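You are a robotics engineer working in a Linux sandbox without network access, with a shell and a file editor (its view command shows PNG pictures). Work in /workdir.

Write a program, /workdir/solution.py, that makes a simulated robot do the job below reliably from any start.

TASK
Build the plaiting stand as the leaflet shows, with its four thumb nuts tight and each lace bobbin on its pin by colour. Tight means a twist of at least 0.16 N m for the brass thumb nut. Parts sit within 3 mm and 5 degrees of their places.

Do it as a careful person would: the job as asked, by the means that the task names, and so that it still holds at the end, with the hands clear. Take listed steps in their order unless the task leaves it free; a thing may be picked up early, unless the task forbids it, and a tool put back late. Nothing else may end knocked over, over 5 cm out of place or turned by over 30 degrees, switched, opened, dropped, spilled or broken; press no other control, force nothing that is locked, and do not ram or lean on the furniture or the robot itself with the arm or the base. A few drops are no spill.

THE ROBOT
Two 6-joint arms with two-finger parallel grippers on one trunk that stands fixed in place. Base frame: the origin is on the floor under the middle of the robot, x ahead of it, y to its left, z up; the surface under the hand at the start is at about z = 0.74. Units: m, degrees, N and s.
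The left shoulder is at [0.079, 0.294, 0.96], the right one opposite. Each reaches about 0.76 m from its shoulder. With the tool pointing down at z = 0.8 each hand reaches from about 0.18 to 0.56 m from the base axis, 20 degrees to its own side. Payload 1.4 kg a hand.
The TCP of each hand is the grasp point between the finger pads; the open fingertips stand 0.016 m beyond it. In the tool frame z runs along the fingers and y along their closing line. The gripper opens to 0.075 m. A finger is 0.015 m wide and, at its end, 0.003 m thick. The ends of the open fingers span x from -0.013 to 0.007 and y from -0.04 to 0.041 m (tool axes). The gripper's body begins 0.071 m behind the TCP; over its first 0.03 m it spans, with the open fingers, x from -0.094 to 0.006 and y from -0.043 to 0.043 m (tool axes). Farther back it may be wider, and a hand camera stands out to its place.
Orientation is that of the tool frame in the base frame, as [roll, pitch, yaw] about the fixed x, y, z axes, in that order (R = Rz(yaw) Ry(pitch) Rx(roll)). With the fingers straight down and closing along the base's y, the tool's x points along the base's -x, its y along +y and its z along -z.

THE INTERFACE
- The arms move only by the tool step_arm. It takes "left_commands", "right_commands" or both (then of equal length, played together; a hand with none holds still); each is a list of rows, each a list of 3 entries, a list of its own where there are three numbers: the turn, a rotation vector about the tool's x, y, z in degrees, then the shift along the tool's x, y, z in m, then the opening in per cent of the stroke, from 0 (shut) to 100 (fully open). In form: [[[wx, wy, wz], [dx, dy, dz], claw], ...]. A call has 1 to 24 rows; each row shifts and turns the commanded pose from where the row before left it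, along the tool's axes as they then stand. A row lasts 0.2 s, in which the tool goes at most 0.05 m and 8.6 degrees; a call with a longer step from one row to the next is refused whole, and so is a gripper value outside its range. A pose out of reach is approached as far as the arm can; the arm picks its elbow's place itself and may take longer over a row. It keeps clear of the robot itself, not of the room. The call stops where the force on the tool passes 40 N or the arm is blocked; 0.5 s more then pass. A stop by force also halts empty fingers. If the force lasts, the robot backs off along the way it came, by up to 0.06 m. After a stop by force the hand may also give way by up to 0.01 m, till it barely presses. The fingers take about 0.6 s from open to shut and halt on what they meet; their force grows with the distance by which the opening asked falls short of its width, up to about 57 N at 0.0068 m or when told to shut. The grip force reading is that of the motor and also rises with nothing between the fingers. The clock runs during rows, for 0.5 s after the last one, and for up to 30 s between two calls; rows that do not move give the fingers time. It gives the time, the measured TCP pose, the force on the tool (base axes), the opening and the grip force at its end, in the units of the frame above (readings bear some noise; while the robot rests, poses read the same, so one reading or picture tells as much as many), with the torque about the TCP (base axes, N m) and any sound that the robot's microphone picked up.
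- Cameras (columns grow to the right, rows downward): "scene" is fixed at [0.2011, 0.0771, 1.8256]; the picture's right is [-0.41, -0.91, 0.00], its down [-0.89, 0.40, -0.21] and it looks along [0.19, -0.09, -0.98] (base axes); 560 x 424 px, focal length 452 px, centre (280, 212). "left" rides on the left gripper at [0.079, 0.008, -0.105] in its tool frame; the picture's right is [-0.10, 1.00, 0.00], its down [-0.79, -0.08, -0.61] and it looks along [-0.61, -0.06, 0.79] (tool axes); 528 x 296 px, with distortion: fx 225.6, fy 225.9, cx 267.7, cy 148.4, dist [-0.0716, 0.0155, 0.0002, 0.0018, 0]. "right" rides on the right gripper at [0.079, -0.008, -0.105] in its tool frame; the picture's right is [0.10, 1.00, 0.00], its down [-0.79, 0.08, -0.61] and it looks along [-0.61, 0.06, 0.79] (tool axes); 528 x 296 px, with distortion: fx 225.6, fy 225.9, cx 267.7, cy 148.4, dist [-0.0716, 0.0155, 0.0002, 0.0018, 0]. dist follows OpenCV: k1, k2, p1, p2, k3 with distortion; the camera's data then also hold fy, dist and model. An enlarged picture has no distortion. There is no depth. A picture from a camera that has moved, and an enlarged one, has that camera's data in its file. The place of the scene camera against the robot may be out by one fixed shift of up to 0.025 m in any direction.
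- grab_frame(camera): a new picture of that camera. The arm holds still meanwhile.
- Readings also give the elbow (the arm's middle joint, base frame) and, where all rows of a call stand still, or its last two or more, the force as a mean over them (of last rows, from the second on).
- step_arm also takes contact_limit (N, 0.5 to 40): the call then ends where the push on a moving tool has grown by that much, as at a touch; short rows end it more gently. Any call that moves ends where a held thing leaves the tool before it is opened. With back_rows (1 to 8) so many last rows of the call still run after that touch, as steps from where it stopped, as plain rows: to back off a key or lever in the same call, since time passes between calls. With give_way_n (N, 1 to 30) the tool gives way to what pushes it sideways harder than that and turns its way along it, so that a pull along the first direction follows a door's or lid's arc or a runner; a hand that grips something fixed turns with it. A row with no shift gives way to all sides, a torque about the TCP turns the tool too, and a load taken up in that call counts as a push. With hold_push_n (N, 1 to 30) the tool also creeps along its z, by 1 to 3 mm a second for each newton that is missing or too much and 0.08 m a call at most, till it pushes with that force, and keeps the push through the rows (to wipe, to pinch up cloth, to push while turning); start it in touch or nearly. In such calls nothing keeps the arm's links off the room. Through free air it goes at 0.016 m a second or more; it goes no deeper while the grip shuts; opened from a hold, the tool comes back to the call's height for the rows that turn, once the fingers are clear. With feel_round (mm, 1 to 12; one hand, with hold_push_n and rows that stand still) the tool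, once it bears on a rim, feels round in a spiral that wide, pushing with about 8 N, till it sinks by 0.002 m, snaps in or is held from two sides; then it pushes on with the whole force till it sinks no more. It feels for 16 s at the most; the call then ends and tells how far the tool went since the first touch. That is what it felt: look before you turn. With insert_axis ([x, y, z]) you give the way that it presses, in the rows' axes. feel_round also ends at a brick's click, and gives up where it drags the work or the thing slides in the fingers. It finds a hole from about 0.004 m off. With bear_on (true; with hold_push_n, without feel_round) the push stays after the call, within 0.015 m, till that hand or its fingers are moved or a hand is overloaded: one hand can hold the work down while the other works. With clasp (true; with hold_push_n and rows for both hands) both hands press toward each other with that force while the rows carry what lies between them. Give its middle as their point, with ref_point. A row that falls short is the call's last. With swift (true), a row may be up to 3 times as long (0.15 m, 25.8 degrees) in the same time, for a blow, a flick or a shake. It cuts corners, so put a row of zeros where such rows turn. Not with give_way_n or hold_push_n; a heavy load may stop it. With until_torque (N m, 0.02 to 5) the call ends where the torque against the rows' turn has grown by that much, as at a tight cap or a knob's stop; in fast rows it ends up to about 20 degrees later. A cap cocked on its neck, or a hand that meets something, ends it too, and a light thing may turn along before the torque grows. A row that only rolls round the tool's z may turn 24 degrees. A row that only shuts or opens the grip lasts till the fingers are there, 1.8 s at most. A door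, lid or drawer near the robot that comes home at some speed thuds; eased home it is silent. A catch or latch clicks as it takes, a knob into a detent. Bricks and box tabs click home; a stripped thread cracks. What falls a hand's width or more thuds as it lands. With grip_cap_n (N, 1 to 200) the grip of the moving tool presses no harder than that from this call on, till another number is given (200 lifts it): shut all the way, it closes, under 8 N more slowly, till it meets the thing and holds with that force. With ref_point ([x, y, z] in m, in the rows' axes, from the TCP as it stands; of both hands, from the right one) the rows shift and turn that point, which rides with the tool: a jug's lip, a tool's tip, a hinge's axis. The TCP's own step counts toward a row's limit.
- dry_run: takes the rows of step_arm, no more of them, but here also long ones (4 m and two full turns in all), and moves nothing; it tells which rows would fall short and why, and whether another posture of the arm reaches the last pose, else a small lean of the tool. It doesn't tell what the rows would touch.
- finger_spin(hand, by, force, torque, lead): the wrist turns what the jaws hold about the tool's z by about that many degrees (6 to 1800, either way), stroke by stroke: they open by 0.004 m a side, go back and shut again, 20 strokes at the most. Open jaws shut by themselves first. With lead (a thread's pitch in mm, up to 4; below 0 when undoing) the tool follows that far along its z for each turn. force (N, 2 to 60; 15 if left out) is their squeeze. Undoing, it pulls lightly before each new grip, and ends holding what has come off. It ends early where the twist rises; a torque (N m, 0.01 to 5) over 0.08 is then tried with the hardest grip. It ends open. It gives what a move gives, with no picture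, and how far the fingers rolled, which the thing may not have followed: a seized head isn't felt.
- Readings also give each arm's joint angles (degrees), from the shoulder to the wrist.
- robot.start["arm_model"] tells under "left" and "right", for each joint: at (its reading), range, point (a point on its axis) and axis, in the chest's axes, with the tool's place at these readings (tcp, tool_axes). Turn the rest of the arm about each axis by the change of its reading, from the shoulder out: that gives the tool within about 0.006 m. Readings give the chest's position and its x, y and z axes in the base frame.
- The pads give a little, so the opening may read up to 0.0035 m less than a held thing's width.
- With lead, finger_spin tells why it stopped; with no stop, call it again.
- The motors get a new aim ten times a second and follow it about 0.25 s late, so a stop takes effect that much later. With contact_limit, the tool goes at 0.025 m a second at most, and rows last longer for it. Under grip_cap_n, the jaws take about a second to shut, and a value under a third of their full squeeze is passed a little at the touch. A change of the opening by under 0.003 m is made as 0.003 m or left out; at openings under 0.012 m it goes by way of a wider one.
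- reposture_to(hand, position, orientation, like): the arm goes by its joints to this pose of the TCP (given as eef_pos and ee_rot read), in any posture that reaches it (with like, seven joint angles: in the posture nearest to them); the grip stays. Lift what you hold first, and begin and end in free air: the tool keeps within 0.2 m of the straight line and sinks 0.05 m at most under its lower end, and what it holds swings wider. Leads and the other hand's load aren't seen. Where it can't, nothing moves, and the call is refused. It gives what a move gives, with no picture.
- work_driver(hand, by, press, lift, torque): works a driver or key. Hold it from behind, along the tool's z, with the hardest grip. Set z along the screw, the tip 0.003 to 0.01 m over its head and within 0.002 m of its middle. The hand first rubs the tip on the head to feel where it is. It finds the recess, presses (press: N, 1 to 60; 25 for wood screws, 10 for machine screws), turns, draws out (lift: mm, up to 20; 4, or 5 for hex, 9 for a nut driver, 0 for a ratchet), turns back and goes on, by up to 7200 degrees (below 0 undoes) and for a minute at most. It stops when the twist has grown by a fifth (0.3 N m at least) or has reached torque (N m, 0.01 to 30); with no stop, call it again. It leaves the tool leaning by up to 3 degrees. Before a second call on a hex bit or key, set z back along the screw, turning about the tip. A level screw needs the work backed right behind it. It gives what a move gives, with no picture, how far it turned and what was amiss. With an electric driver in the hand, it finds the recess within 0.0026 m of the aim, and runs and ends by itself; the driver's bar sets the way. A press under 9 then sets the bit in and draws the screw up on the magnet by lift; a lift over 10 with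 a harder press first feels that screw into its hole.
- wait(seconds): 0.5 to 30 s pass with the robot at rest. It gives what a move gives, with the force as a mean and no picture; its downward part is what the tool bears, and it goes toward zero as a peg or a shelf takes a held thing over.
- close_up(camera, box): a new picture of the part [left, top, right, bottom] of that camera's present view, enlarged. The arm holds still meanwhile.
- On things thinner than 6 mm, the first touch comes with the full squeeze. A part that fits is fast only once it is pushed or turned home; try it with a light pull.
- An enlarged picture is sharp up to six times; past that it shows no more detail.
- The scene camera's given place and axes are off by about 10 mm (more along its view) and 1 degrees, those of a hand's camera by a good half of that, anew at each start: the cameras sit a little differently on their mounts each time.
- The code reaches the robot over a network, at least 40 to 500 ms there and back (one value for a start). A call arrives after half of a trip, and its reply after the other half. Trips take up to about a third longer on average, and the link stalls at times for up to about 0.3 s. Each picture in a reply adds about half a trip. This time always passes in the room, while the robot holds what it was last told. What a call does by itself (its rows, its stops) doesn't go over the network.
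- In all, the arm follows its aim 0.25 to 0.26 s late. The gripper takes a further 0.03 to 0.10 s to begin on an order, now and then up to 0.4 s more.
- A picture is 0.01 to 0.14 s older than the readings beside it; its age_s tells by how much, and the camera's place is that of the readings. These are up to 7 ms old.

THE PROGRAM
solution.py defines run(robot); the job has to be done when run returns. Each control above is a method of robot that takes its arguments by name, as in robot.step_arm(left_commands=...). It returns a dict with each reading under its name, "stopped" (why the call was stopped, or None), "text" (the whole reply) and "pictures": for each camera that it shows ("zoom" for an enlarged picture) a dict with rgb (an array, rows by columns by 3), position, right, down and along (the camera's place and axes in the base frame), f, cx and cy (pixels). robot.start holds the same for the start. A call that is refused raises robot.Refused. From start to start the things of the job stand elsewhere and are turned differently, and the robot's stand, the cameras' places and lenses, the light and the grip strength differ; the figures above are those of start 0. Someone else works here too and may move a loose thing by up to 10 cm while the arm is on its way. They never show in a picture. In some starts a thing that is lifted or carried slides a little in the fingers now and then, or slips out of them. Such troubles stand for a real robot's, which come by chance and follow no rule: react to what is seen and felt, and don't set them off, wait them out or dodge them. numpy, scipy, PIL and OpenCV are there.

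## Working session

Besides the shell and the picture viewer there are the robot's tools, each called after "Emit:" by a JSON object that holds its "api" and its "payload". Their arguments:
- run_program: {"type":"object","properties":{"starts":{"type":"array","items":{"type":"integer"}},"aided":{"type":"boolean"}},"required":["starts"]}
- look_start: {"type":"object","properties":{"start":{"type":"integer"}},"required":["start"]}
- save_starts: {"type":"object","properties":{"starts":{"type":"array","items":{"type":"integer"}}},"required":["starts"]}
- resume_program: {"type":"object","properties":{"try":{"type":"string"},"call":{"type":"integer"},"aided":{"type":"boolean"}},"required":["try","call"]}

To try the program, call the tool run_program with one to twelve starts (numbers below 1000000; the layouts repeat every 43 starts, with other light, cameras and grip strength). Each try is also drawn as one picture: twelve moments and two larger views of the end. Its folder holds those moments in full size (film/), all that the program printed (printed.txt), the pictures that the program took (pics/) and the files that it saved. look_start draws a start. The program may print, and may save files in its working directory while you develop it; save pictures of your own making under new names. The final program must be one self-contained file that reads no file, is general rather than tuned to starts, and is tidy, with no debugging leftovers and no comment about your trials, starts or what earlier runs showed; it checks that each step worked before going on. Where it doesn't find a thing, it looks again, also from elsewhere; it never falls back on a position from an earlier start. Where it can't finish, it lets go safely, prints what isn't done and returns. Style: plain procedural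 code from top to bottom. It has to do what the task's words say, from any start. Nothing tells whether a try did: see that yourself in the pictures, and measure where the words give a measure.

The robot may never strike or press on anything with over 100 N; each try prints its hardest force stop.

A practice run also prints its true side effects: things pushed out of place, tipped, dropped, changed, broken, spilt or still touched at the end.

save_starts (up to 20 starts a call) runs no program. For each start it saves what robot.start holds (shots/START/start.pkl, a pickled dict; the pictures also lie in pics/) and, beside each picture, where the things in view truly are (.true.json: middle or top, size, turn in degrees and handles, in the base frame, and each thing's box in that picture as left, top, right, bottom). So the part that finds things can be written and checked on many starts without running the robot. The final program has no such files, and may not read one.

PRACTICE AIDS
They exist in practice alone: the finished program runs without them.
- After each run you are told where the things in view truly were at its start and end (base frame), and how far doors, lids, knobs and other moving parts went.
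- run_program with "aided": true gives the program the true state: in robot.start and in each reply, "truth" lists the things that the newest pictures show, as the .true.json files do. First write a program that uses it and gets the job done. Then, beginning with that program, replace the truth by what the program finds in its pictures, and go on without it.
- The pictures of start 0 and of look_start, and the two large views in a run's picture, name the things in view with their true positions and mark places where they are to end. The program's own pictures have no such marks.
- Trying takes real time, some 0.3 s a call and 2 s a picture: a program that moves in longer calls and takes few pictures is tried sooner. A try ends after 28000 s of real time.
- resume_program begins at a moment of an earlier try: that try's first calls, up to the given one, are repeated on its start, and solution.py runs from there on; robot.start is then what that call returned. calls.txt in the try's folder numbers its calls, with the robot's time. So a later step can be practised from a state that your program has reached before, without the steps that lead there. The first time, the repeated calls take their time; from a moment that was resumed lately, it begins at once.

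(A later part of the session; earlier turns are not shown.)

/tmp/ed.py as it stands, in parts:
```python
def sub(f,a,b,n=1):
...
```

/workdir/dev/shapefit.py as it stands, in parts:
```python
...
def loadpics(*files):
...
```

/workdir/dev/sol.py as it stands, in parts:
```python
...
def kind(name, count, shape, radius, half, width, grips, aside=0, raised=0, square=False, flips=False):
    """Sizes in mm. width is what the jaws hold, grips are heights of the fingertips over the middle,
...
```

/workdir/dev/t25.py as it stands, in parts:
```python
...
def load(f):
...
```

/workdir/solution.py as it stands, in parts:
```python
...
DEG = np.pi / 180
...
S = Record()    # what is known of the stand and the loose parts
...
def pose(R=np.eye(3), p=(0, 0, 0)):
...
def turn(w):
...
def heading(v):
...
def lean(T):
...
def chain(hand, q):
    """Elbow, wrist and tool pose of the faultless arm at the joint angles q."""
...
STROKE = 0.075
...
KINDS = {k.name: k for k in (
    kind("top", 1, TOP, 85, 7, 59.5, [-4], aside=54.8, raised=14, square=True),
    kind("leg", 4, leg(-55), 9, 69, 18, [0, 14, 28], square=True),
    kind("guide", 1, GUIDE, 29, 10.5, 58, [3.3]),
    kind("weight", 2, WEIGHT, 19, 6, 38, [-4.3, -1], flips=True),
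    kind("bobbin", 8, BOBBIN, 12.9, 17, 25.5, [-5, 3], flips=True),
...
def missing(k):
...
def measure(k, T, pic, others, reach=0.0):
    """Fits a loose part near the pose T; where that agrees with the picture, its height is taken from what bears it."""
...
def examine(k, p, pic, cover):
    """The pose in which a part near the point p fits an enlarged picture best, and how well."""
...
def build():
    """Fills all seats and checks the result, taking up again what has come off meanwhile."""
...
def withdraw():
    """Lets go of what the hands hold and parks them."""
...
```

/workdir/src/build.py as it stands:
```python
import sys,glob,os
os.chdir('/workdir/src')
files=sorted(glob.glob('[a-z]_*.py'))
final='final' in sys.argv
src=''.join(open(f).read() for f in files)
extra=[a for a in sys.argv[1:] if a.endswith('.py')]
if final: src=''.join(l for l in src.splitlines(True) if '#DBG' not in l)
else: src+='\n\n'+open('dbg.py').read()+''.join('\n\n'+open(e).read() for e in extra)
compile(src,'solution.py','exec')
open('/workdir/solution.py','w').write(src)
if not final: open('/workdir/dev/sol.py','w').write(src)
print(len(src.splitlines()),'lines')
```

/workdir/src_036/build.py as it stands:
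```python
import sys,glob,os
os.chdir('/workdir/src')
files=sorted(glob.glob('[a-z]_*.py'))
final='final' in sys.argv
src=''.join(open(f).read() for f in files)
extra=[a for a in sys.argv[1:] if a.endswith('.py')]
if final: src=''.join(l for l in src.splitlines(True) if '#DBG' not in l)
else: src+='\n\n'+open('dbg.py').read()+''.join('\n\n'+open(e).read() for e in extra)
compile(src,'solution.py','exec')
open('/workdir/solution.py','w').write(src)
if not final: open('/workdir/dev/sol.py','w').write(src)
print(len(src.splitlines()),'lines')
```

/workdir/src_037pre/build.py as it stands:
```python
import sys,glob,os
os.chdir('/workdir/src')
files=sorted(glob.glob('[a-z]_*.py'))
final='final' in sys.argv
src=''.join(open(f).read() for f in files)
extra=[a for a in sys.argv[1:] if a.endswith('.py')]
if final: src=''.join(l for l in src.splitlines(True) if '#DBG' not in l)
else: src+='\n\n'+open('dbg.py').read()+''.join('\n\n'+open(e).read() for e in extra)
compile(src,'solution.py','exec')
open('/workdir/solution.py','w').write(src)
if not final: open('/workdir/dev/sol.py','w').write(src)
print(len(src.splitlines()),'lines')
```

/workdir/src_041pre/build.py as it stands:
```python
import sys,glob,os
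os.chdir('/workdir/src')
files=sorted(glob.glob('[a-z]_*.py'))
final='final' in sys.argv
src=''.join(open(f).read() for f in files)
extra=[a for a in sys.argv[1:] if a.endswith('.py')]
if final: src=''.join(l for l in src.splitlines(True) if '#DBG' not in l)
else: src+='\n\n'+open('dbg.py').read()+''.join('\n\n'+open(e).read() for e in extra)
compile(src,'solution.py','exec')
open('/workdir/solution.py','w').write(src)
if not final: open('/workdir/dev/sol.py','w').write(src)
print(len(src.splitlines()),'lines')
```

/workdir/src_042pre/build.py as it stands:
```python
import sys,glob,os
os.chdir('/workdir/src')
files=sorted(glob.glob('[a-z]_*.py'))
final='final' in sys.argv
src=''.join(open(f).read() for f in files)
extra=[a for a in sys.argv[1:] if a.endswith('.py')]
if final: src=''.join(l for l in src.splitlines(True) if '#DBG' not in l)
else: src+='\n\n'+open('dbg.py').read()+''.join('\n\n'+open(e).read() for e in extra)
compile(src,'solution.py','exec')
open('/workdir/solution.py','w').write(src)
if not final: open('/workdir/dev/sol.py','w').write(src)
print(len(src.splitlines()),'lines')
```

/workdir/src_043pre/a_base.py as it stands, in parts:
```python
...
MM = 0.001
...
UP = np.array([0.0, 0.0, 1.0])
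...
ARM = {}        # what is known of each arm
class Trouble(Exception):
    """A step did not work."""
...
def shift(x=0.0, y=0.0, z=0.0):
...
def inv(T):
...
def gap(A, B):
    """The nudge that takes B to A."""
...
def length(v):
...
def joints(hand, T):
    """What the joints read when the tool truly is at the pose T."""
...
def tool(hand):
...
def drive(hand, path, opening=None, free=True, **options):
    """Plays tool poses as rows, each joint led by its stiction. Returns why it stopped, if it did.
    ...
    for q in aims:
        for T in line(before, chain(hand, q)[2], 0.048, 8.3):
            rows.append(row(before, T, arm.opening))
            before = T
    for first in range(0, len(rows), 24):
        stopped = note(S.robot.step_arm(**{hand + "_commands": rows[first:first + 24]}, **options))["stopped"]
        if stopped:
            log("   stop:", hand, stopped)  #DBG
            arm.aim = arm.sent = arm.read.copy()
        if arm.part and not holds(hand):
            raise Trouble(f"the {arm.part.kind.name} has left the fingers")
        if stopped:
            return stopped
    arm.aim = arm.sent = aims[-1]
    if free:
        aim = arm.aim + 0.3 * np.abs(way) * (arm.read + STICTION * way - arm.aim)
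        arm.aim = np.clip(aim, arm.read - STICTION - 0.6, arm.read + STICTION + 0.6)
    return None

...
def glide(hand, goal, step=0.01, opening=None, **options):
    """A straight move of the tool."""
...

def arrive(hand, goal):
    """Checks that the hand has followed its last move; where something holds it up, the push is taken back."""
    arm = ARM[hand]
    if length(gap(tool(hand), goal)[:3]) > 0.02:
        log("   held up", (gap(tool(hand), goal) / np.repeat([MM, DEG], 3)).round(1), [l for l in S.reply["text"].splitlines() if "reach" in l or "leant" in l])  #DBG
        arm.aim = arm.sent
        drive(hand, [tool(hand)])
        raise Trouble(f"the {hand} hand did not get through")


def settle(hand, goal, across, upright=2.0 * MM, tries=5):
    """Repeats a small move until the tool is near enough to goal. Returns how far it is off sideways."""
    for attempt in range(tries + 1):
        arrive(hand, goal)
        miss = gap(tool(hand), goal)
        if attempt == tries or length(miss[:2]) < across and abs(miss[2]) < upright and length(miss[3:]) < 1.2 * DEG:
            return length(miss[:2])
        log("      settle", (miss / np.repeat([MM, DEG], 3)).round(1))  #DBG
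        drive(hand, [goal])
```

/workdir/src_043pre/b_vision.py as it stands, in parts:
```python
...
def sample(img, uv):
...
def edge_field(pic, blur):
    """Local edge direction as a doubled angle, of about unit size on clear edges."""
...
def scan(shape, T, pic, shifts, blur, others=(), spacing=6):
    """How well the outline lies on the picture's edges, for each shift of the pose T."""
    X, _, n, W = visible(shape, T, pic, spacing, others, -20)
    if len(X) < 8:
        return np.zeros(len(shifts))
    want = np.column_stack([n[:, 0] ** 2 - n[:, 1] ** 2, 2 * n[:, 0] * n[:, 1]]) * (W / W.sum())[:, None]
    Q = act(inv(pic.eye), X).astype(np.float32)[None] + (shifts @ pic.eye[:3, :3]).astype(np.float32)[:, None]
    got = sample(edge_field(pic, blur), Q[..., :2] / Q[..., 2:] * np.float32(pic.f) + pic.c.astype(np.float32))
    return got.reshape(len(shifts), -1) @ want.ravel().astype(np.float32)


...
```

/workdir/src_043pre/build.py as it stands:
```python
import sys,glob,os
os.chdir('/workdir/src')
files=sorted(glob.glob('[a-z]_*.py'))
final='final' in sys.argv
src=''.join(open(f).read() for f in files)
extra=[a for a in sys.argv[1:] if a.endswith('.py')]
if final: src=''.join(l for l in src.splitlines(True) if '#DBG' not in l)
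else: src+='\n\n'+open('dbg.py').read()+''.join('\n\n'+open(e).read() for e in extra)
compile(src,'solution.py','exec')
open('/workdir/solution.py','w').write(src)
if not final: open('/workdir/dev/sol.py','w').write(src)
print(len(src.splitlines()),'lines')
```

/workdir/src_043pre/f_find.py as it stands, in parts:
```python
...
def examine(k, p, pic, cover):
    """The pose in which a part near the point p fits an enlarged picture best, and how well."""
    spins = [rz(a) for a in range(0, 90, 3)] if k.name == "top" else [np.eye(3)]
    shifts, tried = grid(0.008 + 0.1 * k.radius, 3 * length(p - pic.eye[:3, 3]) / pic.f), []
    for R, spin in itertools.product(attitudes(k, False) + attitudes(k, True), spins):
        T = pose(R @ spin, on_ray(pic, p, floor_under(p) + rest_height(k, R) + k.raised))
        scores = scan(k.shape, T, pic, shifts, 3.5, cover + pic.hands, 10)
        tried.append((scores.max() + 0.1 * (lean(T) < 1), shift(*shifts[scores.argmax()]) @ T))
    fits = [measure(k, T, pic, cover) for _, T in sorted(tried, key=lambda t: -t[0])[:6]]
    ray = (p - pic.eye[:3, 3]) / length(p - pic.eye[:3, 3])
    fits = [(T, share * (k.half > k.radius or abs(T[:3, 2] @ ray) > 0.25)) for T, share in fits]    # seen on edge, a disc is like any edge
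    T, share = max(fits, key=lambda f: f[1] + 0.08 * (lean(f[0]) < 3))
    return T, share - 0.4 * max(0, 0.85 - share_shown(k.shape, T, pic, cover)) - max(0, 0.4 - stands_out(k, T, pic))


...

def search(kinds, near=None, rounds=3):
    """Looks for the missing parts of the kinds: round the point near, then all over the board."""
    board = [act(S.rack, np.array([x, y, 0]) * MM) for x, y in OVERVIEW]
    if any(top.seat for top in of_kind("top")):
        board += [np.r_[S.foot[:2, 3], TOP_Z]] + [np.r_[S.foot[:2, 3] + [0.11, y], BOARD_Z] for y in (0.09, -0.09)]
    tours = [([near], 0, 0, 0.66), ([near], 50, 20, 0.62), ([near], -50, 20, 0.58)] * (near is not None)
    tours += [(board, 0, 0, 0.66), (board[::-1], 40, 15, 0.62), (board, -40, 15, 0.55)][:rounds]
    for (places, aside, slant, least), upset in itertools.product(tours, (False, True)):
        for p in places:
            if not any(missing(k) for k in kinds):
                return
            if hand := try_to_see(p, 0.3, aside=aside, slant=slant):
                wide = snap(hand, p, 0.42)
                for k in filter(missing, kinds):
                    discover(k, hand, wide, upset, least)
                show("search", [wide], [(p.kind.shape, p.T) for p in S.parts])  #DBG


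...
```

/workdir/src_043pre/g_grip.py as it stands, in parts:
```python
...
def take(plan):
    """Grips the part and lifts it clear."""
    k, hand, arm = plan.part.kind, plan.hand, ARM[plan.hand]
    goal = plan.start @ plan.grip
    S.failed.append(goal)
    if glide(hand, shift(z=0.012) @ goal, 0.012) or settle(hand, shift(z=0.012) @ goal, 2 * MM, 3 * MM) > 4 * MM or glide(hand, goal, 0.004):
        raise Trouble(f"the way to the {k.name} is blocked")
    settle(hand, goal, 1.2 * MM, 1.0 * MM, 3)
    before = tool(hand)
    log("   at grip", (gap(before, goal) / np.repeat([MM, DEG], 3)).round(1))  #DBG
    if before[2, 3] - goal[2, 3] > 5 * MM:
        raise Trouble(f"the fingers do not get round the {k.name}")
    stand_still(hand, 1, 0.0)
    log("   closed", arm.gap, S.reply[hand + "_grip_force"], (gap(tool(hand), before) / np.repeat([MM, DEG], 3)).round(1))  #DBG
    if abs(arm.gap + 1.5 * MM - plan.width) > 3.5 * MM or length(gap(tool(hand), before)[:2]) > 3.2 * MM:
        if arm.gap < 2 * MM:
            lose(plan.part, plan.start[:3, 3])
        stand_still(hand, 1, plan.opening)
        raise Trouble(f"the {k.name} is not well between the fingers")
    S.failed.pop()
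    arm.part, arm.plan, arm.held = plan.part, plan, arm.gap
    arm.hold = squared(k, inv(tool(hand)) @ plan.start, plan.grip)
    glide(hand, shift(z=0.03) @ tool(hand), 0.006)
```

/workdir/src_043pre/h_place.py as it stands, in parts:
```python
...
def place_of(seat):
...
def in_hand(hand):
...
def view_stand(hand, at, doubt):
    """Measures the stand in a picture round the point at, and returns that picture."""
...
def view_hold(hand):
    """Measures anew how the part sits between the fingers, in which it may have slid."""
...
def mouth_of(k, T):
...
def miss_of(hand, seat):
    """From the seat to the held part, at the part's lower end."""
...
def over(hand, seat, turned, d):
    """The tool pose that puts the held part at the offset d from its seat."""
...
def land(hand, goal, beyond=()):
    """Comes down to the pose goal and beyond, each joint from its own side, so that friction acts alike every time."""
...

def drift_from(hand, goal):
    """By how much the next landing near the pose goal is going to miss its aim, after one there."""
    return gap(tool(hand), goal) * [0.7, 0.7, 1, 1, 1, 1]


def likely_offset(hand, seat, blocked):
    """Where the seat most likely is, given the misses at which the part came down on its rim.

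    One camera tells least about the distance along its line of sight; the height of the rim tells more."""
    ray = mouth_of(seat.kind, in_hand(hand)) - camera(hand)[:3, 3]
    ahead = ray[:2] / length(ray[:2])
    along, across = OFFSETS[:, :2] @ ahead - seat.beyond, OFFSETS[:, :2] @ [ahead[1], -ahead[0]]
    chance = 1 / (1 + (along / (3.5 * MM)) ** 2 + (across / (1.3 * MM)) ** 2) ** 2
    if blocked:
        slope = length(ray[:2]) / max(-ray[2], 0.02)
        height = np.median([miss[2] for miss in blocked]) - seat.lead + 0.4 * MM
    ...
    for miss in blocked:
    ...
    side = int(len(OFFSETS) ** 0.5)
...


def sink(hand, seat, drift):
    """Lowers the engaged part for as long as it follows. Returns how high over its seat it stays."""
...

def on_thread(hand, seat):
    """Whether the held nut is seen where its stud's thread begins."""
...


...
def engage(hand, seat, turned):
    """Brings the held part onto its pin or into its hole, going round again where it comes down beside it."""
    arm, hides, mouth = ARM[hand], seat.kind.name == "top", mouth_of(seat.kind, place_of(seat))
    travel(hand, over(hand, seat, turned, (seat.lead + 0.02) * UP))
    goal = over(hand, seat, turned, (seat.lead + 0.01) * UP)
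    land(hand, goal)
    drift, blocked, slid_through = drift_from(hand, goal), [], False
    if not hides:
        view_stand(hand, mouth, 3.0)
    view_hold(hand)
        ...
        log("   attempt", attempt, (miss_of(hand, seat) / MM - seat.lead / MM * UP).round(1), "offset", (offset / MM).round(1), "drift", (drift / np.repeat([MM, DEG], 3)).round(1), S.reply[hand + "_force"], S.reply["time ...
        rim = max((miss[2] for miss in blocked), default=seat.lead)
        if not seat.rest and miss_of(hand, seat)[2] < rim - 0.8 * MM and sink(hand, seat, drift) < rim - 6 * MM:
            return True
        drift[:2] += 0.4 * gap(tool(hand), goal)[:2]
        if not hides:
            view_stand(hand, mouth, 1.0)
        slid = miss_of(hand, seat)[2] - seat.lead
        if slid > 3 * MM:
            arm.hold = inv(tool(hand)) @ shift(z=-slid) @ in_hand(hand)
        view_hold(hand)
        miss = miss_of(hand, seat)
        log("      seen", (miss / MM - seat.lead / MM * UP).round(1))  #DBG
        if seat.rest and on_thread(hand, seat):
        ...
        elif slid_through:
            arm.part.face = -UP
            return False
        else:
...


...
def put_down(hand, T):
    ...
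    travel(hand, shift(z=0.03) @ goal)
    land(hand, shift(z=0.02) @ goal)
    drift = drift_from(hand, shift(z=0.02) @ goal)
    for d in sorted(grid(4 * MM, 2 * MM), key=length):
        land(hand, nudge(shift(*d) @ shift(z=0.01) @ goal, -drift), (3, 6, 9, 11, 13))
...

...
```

View /tmp/v.png

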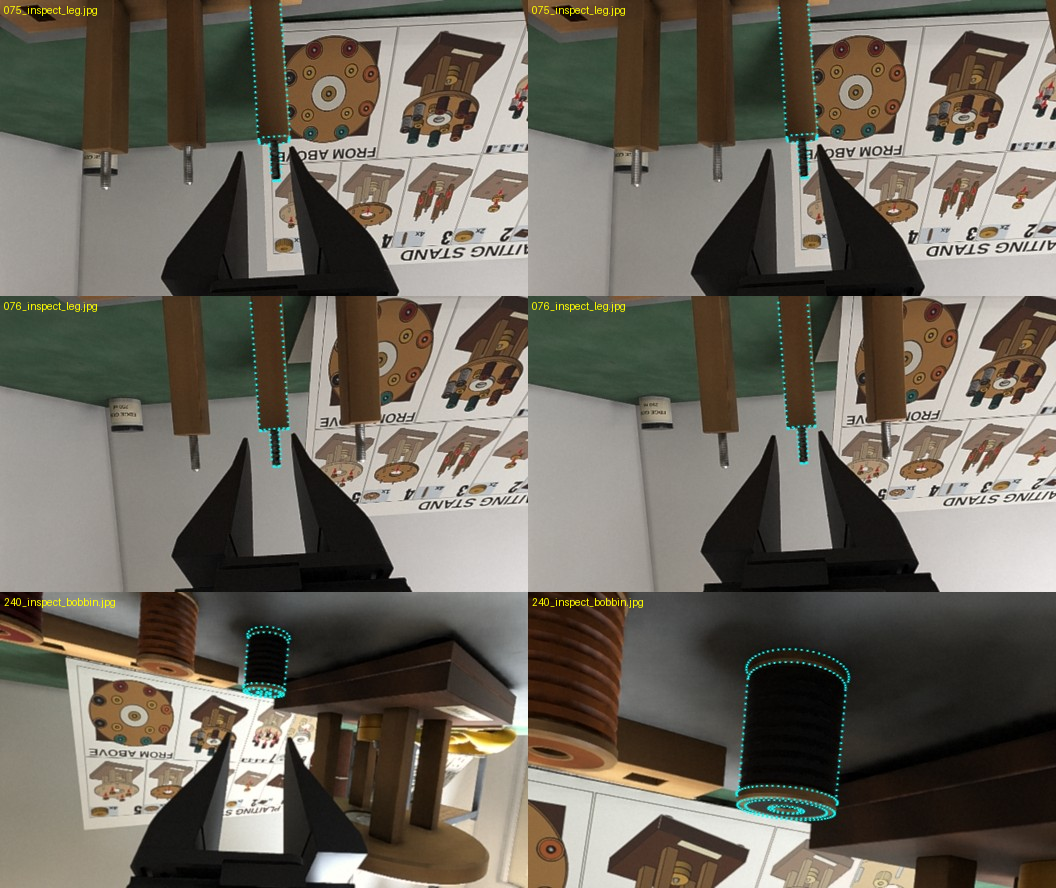

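```bash
cd /workdir/src; cat > /tmp/e4.py <<'EOF'
import sys; sys.path.insert(0,'/tmp')
from ed import sub
sub('a_base.py','''def arrive(hand, goal):
    """Checks that the hand has followed its last move; where something holds it up, the push is taken back."""
    arm = ARM[hand]
    if length(gap(tool(hand), goal)[:3]) > 0.02:
''','''def arrive(hand, goal, within=0.02, pushed=0):
    """Checks that the hand has followed its last move; where something holds it up, the push is taken back.

    pushed is what the moves before it have added to that push, in degrees of the joints."""
    arm = ARM[hand]
    if length(gap(tool(hand), goal)[:3]) > within:
''')
sub('a_base.py','''        arm.aim = arm.sent
        drive(hand, [tool(hand)])
''','''        arm.aim = arm.sent - pushed
        drive(hand, [tool(hand)])
''')
sub('a_base.py','''    for attempt in range(tries + 1):
        arrive(hand, goal)
''','''    arm, pushed = ARM[hand], 0
    for attempt in range(tries + 1):
        arrive(hand, goal, 0.02 if attempt < tries else 0.01, pushed)
''')
sub('a_base.py','''        drive(hand, [goal])
''','''        pushed += arm.aim - arm.sent
        drive(hand, [goal])
''')
sub('b_vision.py','''    got = sample(edge_field(pic, blur), Q[..., :2] / Q[..., 2:] * np.float32(pic.f) + pic.c.astype(np.float32))
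''','''    uv = Q[..., :2] / np.maximum(Q[..., 2:], np.float32(MM)) * np.float32(pic.f) + pic.c.astype(np.float32)
    got = sample(edge_field(pic, blur), uv)
''')
sub('f_find.py','abs(T[:3, 2] @ ray) > 0.25))','abs(T[:3, 2] @ ray) > 0.14))')
sub('f_find.py','near=None, rounds=3','near=None, rounds=4')
sub('f_find.py','(board[::-1], 40, 15, 0.62), (board, -40, 15, 0.55)]','(board[::-1], 40, 15, 0.62), (board, 0, 35, 0.62), (board[::-1], -40, 15, 0.55)]')
sub('g_grip.py','''    if glide(hand, shift(z=0.012) @ goal, 0.012) or settle(hand, shift(z=0.012) @ goal, 2 * MM, 3 * MM) > 4 * MM or glide(hand, goal, 0.004):
        raise Trouble(f"the way to the {k.name} is blocked")
''','''    for above, upright in ((shift(z=0.04) @ goal, 6 * MM), (shift(z=0.012) @ goal, 3 * MM)):
        if glide(hand, above, 0.012) or settle(hand, above, 2 * MM, upright) > 4 * MM:
            raise Trouble(f"the way to the {k.name} is blocked")
    if glide(hand, goal, 0.004):
        raise Trouble(f"the fingers meet something beside the {k.name}")
''')
sub('h_place.py','''def drift_from(hand, goal):
    """By how much the next landing near the pose goal is going to miss its aim, after one there."""
    return''','''def hover(hand, goal):
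    """Lands in free air at the pose goal. Returns by how much the next landing near it is going to miss its aim."""
    land(hand, goal)
    return''')
sub('h_place.py','''    land(hand, shift(z=0.02) @ goal)
    drift = drift_from(hand, shift(z=0.02) @ goal)
''','''    drift = hover(hand, shift(z=0.02) @ goal)
''')
sub('h_place.py','''    goal = over(hand, seat, turned, (seat.lead + 0.01) * UP)
    land(hand, goal)
    drift, blocked, slid_through = drift_from(hand, goal), [], False
''','''    drift, blocked, slid_through = hover(hand, over(hand, seat, turned, (seat.lead + 0.01) * UP)), [], False
''')
sub('h_place.py','''    One camera tells least about the distance along its line of sight; the height of the rim tells more."""''',
'''    One camera tells least about the distance along its line of sight. The height at which the rim is seen
    tells more, but may mislead, so only every other guess heeds it."""''')
sub('h_place.py','''    if blocked:
        slope''','''    if len(blocked) % 2 and seat.kind.name != "top":
        slope''')
sub('h_place.py','''        rim = max((miss[2] for miss in blocked), default=seat.lead)
        if not seat.rest and miss_of(hand, seat)[2] < rim - 0.8 * MM and sink(hand, seat, drift) < rim - 6 * MM:
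            return True
        drift[:2] += 0.4 * gap(tool(hand), goal)[:2]
        if not hides:
            view_stand(hand, mouth, 1.0)
        slid = miss_of(hand, seat)[2] - seat.lead
        if slid > 3 * MM:
            arm.hold = inv(tool(hand)) @ shift(z=-slid) @ in_hand(hand)
        view_hold(hand)
        miss = miss_of(hand, seat)
''','''        rim = max((miss[2] for miss in blocked if miss[2] > seat.lead - 4 * MM), default=seat.lead)
        if not seat.rest and miss_of(hand, seat)[2] < rim - 0.8 * MM and sink(hand, seat, drift) < min(rim - 6 * MM, 9 * MM):
            return True
        if hides:
            miss = offset + miss_of(hand, seat)[2] * UP
            drift = hover(hand, shift(z=0.01) @ goal)
            view_hold(hand)
        else:
            drift[:2] += 0.4 * gap(tool(hand), goal)[:2]
            miss = view_miss(hand, seat)
''')
sub('h_place.py','''def on_thread(hand, seat):''','''def view_miss(hand, seat):
    """Measures stand and part anew where the part has come to rest; if that seems too high, it has slid in the fingers."""
    view_stand(hand, mouth_of(seat.kind, place_of(seat)), 1.0)
    slid = miss_of(hand, seat)[2] - seat.lead
    if slid > 3 * MM:
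        ARM[hand].hold = inv(tool(hand)) @ shift(z=-slid) @ in_hand(hand)
    view_hold(hand)
    return miss_of(hand, seat)


def on_thread(hand, seat):''')
sub('h_place.py','''    arm, hides, mouth = ARM[hand], seat.kind.name == "top", mouth_of(seat.kind, place_of(seat))
''','''    hides = seat.kind.name == "top"
''')
sub('h_place.py','view_stand(hand, mouth, 3.0)','view_stand(hand, mouth_of(seat.kind, place_of(seat)), 3.0)')
sub('h_place.py','            arm.part.face = -UP\n','            ARM[hand].part.face = -UP\n')
EOF
python3 /tmp/e4.py; python3 build.py; cd /workdir/dev; python3 lint.py; sed -n '/^def engage/,/^def let_go/p' /workdir/src/h_place.py | grep -v DBG
cd /workdir/runs; for r in 036 037 038 039 040 041 042 043; do n=$(ls -d ${r}_start* 2>/dev/null | wc -l); d=$(ls -d ${r}_start* | head -1); echo $r n=$n $(grep "== checkpoint" $d/log.txt | sed -n '1p;$p' | grep -o "t=[0-9.]* wall=[0-9:]*"); done; grep -h "settle" 04[23]_start*/log.txt | wc -l
```

```text
2140 lines
unused ['run']
def engage(hand, seat, turned):
    """Brings the held part onto its pin or into its hole, going round again where it comes down beside it."""
    hides = seat.kind.name == "top"
    travel(hand, over(hand, seat, turned, (seat.lead + 0.02) * UP))
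    drift, blocked, slid_through = hover(hand, over(hand, seat, turned, (seat.lead + 0.01) * UP)), [], False
    if not hides:
        view_stand(hand, mouth_of(seat.kind, place_of(seat)), 3.0)
    view_hold(hand)
    offset = likely_offset(hand, seat, blocked)
    for attempt in range(16 if seat.kind.square else 10):
        goal = over(hand, seat, turned, seat.lead * UP + offset)
        land(hand, nudge(goal, -drift), (2, 4.5, 7, 9))
        rim = max((miss[2] for miss in blocked if miss[2] > seat.lead - 4 * MM), default=seat.lead)
        if not seat.rest and miss_of(hand, seat)[2] < rim - 0.8 * MM and sink(hand, seat, drift) < min(rim - 6 * MM, 9 * MM):
            return True
        if hides:
            miss = offset + miss_of(hand, seat)[2] * UP
            drift = hover(hand, shift(z=0.01) @ goal)
            view_hold(hand)
        else:
            drift[:2] += 0.4 * gap(tool(hand), goal)[:2]
            miss = view_miss(hand, seat)
        if seat.rest and on_thread(hand, seat):
            return True
        if not is_past_thread(seat, miss[2]):
            blocked = [b for b in blocked if abs(b[2] - miss[2]) < 3 * MM] + [miss]
            offset = likely_offset(hand, seat, blocked)
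        elif slid_through:
            ARM[hand].part.face = -UP
            return False
        else:
            slid_through = True
    return False


def let_go(hand):
036 n=8 t=138.4 wall=07:27:20 t=319.4 wall=07:34:05
037 n=12 t=135.4 wall=10:04:23 t=1910.8 wall=11:28:08
038 n=1
039 n=1
040 n=1
041 n=12 t=126.8 wall=12:27:45 t=1865.8 wall=13:48:47
042 n=12 t=242.9 wall=15:11:59 t=2400.7 wall=17:00:43
043 n=12 t=130.3 wall=17:48:37 t=1893.1 wall=19:35:45
1430
```

```bash
cd /workdir/src; python3 build.py final; cp /workdir/solution.py /workdir/dev/fin.py; cd /workdir/dev; cat > t52.py <<'EOF'
import sys,glob,pickle,time,random
sys.path.insert(0,'/workdir/dev')
import fin
from fin import *
keep,arms=pickle.load(open(glob.glob('/workdir/runs/043_start33/ck/*_survey.pkl')[0],'rb')); vars(S).update(keep); ARM.update(arms)
for p in S.parts: p.kind=KINDS[p.kind.name]
print([ (k,missing(v)) for k,v in KINDS.items()])
class Fake:
    Refused=KeyError
    def __init__(s): s.C={h:chain(h,ARM[h].aim)[2] for h in ARM}; s.g={h:STROKE for h in ARM}; s.t=0; s.n=0; s.width=0; s.lift=0; s.m=0
    def step_arm(s,**k):
        s.n+=1; stopped=None
        for h in ARM:
            for w,d,c in k.get(h+'_commands',[]):
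                assert length(d)<=0.05 and length(w)<=8.6
                s.C[h]=s.C[h]@pose(turn(np.array(w)*DEG),d); s.g[h]=max(c/100*STROKE,s.width if c==0 else 0); s.t+=0.2
        if 'until_torque' in k and random.random()<0.5: stopped='torque'; s.m=0.3
        r=dict(stopped=stopped,time_s=s.t,text='')
        for h in ARM:
            T=shift(z=s.lift)@s.C[h] if s.lift and h==s.hand else s.C[h]
            r[h+'_eef_pos']=T[:3,3]; r[h+'_ee_rot']=Rotation.from_matrix(T[:3,:3]).as_euler('xyz',degrees=True); r[h+'_finger_gap']=s.g[h]; r[h+'_moment']=[0,0,s.m]
        return r
R=S.robot=Fake()
fin.snap=lambda *a: None
fin.view_stand=lambda *a: None
fin.view_hold=lambda *a: None
fin.height_seen=lambda part,pic,height=0.0: height
fin.measure=lambda k,T,*a: (T,0.9)
fin.tint_of=lambda *a: None
fin.check_neighbours=lambda *a: None
fin.on_thread=lambda *a: True
take0,land0,tight0=fin.take,fin.land,fin.tighten
cnt={}
def take1(plan):
    R.width=plan.width-1.5*MM; R.hand=plan.hand; cnt[plan.part.kind.name]=cnt.get(plan.part.kind.name,0)+1
    R.lift=0.012 if plan.part.kind.name=='guide' and cnt['guide']==1 else 0
    try: take0(plan)
    finally: R.lift=0
def land1(hand,goal,beyond=()):
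    block=len(beyond)==4 and random.random()<0.6
    land0(hand,goal,() if block else beyond)
    if len(beyond)==4: print('b' if block else 'in',end=' ')
def tight1(nut): R.width=0.019; tight0(nut)
fin.take,fin.land,fin.tighten=take1,land1,tight1
random.seed(1); t=time.time()
work0=fin.work_on
def work1(seat): work0(seat); print(seat.kind.name,R.n,round(time.time()-t),flush=True)
fin.work_on=work1
fin.build(); withdraw(); print('done')
EOF
timeout 500 python3 t52.py
```

```text
2033 lines
[('top', 0), ('leg', 0), ('guide', 0), ('weight', 0), ('bobbin', 0), ('nut', 0)]
Trying again: the fingers do not get round the weight
Trying again: the fingers do not get round the weight
b in weight 57 7
in weight 80 7
```

```bash
cd /workdir/dev; cat > t53.py <<'EOF'
from t25 import *
sol.log=lambda *a: None
load('043_start37/ck/660_')
for n in (45,68,249,375,376,399):
    f=glob.glob(f'/workdir/runs/043_start37/dbg/{n:03d}_seen_nut.pkl')[0]
    D=pickle.load(open(f,'rb')); pic=loadpics(f)[0]; T0=D['items'][0][1]; cover=D['others']
    T,s=examine(KINDS['nut'],T0[:3,3],pic,cover); print(n,round(s,2),T[:3,3],round(lean(T)),round(heading(T[:3,2])))
    if s>0.6:
        T2,s2=measure(KINDS['nut'],T,pic,cover,0.012); print('   ',round(s2,2),T2[:3,3],round(lean(T2)))
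EOF
python3 t53.py; awk 'length>140' /workdir/solution.py | wc -l; grep -n "DBG\|log(\|show(\|checkpoint\|pickle\|open(" /workdir/solution.py; wc /workdir/solution.py
```

```text
45 0.43 [0.321 0.259 0.746] 0 177
68 0.69 [0.317 0.248 0.75 ] 90 -173
    0.69 [0.317 0.248 0.75 ] 90
249 0.69 [0.317 0.248 0.75 ] 90 7
    0.7 [0.317 0.248 0.75 ] 90
375 0.71 [0.318 0.249 0.75 ] 90 6
    0.72 [0.318 0.249 0.75 ] 90
376 0.67 [0.318 0.249 0.75 ] 90 -173
    0.68 [0.318 0.249 0.75 ] 90
399 0.69 [0.318 0.249 0.75 ] 90 -173
    0.69 [0.318 0.249 0.75 ] 90
0
1089:    d = np.log(sample(pic.img, middle + 0.7 * (uv[::3] - middle)) + 8)[:, None] - np.log(sample(pic.img, middle + 1.3 * (rim - middle)) + 8)
1111:    return length(np.diff(np.log(tint / TINTS[name])))
 2033 13123 89967 /workdir/solution.py
```

```bash
cd /workdir/dev; sed -i 's/^import fin$/import fin,faulthandler; faulthandler.dump_traceback_later(25,repeat=True)/' t52.py; timeout 80 python3 -u t52.py 2>&1 | cut -c1-150 | head -70
```

```text
[('top', 0), ('leg', 0), ('guide', 0), ('weight', 0), ('bobbin', 0), ('nut', 0)]
Trying again: the fingers do not get round the weight
Trying again: the fingers do not get round the weight
b in weight 57 7
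in weight 80 7
Timeout (0:00:25)!
Thread 0x00007fa7a54ba780 (most recent call first):
  File "/workdir/dev/fin.py", line 724 in distances
  File "/workdir/dev/fin.py", line 734 in clearance
  File "/workdir/dev/fin.py", line 755 in room_around
  File "/workdir/dev/fin.py", line 1285 in <genexpr>
  File "/workdir/dev/fin.py", line 1285 in easiest
  File "/workdir/dev/fin.py", line 1310 in plan_move
  File "/workdir/dev/fin.py", line 1881 in grip_cost
  File "/workdir/dev/fin.py", line 1875 in with_tower
  File "/workdir/dev/fin.py", line 1888 in plan_clearing
  File "/workdir/dev/fin.py", line 1916 in choose
  File "/workdir/dev/fin.py", line 1934 in fetch
  File "/workdir/dev/fin.py", line 1979 in work_on
  File "/workdir/dev/t52.py", line 47 in work1
  File "/workdir/dev/fin.py", line 2006 in build
  File "/workdir/dev/t52.py", line 49 in <module>
Trying again: the fingers do not get round the leg
Timeout (0:00:25)!
Thread 0x00007fa7a54ba780 (most recent call first):
  File "/workdir/dev/fin.py", line 730 in clearance
  File "/workdir/dev/fin.py", line 755 in room_around
  File "/workdir/dev/fin.py", line 1285 in <genexpr>
  File "/workdir/dev/fin.py", line 1285 in easiest
  File "/workdir/dev/fin.py", line 1310 in plan_move
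  File "/workdir/dev/fin.py", line 1881 in grip_cost
  File "/workdir/dev/fin.py", line 1875 in with_tower
  File "/workdir/dev/fin.py", line 1888 in plan_clearing
  File "/workdir/dev/fin.py", line 1916 in choose
  File "/workdir/dev/fin.py", line 1934 in fetch
  File "/workdir/dev/fin.py", line 1979 in work_on
  File "/workdir/dev/t52.py", line 47 in work1
  File "/workdir/dev/fin.py", line 2006 in build
  File "/workdir/dev/t52.py", line 49 in <module>
Trying again: the fingers do not get round the leg
Timeout (0:00:25)!
Thread 0x00007fa7a54ba780 (most recent call first):
  File "/workdir/dev/fin.py", line 723 in distances
  File "/workdir/dev/fin.py", line 734 in clearance
  File "/workdir/dev/fin.py", line 755 in room_around
  File "/workdir/dev/fin.py", line 1285 in <genexpr>
  File "/workdir/dev/fin.py", line 1285 in easiest
  File "/workdir/dev/fin.py", line 1310 in plan_move
  File "/workdir/dev/fin.py", line 1881 in grip_cost
  File "/workdir/dev/fin.py", line 1875 in with_tower
  File "/workdir/dev/fin.py", line 1888 in plan_clearing
  File "/workdir/dev/fin.py", line 1916 in choose
  File "/workdir/dev/fin.py", line 1934 in fetch
  File "/workdir/dev/fin.py", line 1979 in work_on
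  File "/workdir/dev/t52.py", line 47 in work1
  File "/workdir/dev/fin.py", line 2006 in build
  File "/workdir/dev/t52.py", line 49 in <module>
Trying again: the fingers do not get round the leg
```

```bash
cd /workdir/dev; sed -i 's/^import fin,faulthandler.*$/import fin; fin.STICTION[:]=0; fin.plan_clearing=lambda: None/' t52.py; timeout 120 python3 -u t52.py 2>&1 | cut -c1-150 | head -70
```

```text
[('top', 0), ('leg', 0), ('guide', 0), ('weight', 0), ('bobbin', 0), ('nut', 0)]
b in weight 15 2
in weight 28 3
b b b in leg 46 7
in leg 60 11
b b in leg 76 12
b in leg 91 14
b b in top 113 15
b Trying again: a thumb nut does not catch the thread
in Trying again: a thumb nut does not catch the thread
b Trying again: a thumb nut does not catch the thread
```

```bash
cd /workdir/dev; sed -i 's/^def tight1(nut): .*$/def tight1(nut): nut.tight=True/' t52.py; timeout 100 python3 -u t52.py 2>&1 | cut -c1-150 | tail -22; cmp fin.py ../solution.py && echo same
```

```text
[('top', 0), ('leg', 0), ('guide', 0), ('weight', 0), ('bobbin', 0), ('nut', 0)]
b in weight 15 2
in weight 28 3
b b b in leg 46 6
in leg 60 9
b b in leg 76 10
b in leg 91 11
b b in top 113 12
b nut 128 15
in nut 142 16
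in nut 155 18
b nut 184 48
b b in guide 204 53
b b b b b b b b b b b b b in bobbin 234 61
b in bobbin 249 71
b in bobbin 264 78
in bobbin 281 85
b b in bobbin 297 93
in bobbin 311 95
in bobbin 325 99
same
```

```bash
cd /workdir; rm -rf src_044pre; cp -r src src_044pre; cp solution.py solution_044.py; python3 -c "
import random
s=random.sample(range(200,100000),7); print(s,[v%43 for v in s])"; head -20 solution.py; tail -15 solution.py
```

```text
[7955, 32009, 32639, 37933, 34582, 37610, 54018] [0, 17, 2, 7, 10, 28, 10]
"""Builds the plaiting stand: weights, legs, top, thumb nuts, lace guide and bobbins.

Every part is found by fitting its outline to the hand cameras' pictures. The arms are first
calibrated on the stand's foot. One hand works at a time, while the other is parked.
Poses are 4 x 4 matrices in the base frame; shapes are written in millimetres.
"""
import functools
import itertools
from types import SimpleNamespace as Record

import cv2
import numpy as np
from scipy.optimize import least_squares, linear_sum_assignment
from scipy.spatial import ConvexHull
from scipy.spatial.transform import Rotation

MM = 0.001
DEG = np.pi / 180
UP = np.array([0.0, 0.0, 1.0])
DOWN = np.diag([-1.0, 1.0, -1.0])
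        except (Trouble, S.robot.Refused) as trouble:
            print("While withdrawing:", trouble)


def run(robot):
    begin(robot)
    try:
        calibrate()
        survey()
        build()
        print("The stand is built.")
    except (Trouble, robot.Refused) as trouble:
        print("Stopped:", trouble)
        print("Not done:", ", ".join(" ".join(filter(None, (s.colour, s.kind.name))) for s in SEATS if not is_done(s)))
    withdraw()
```

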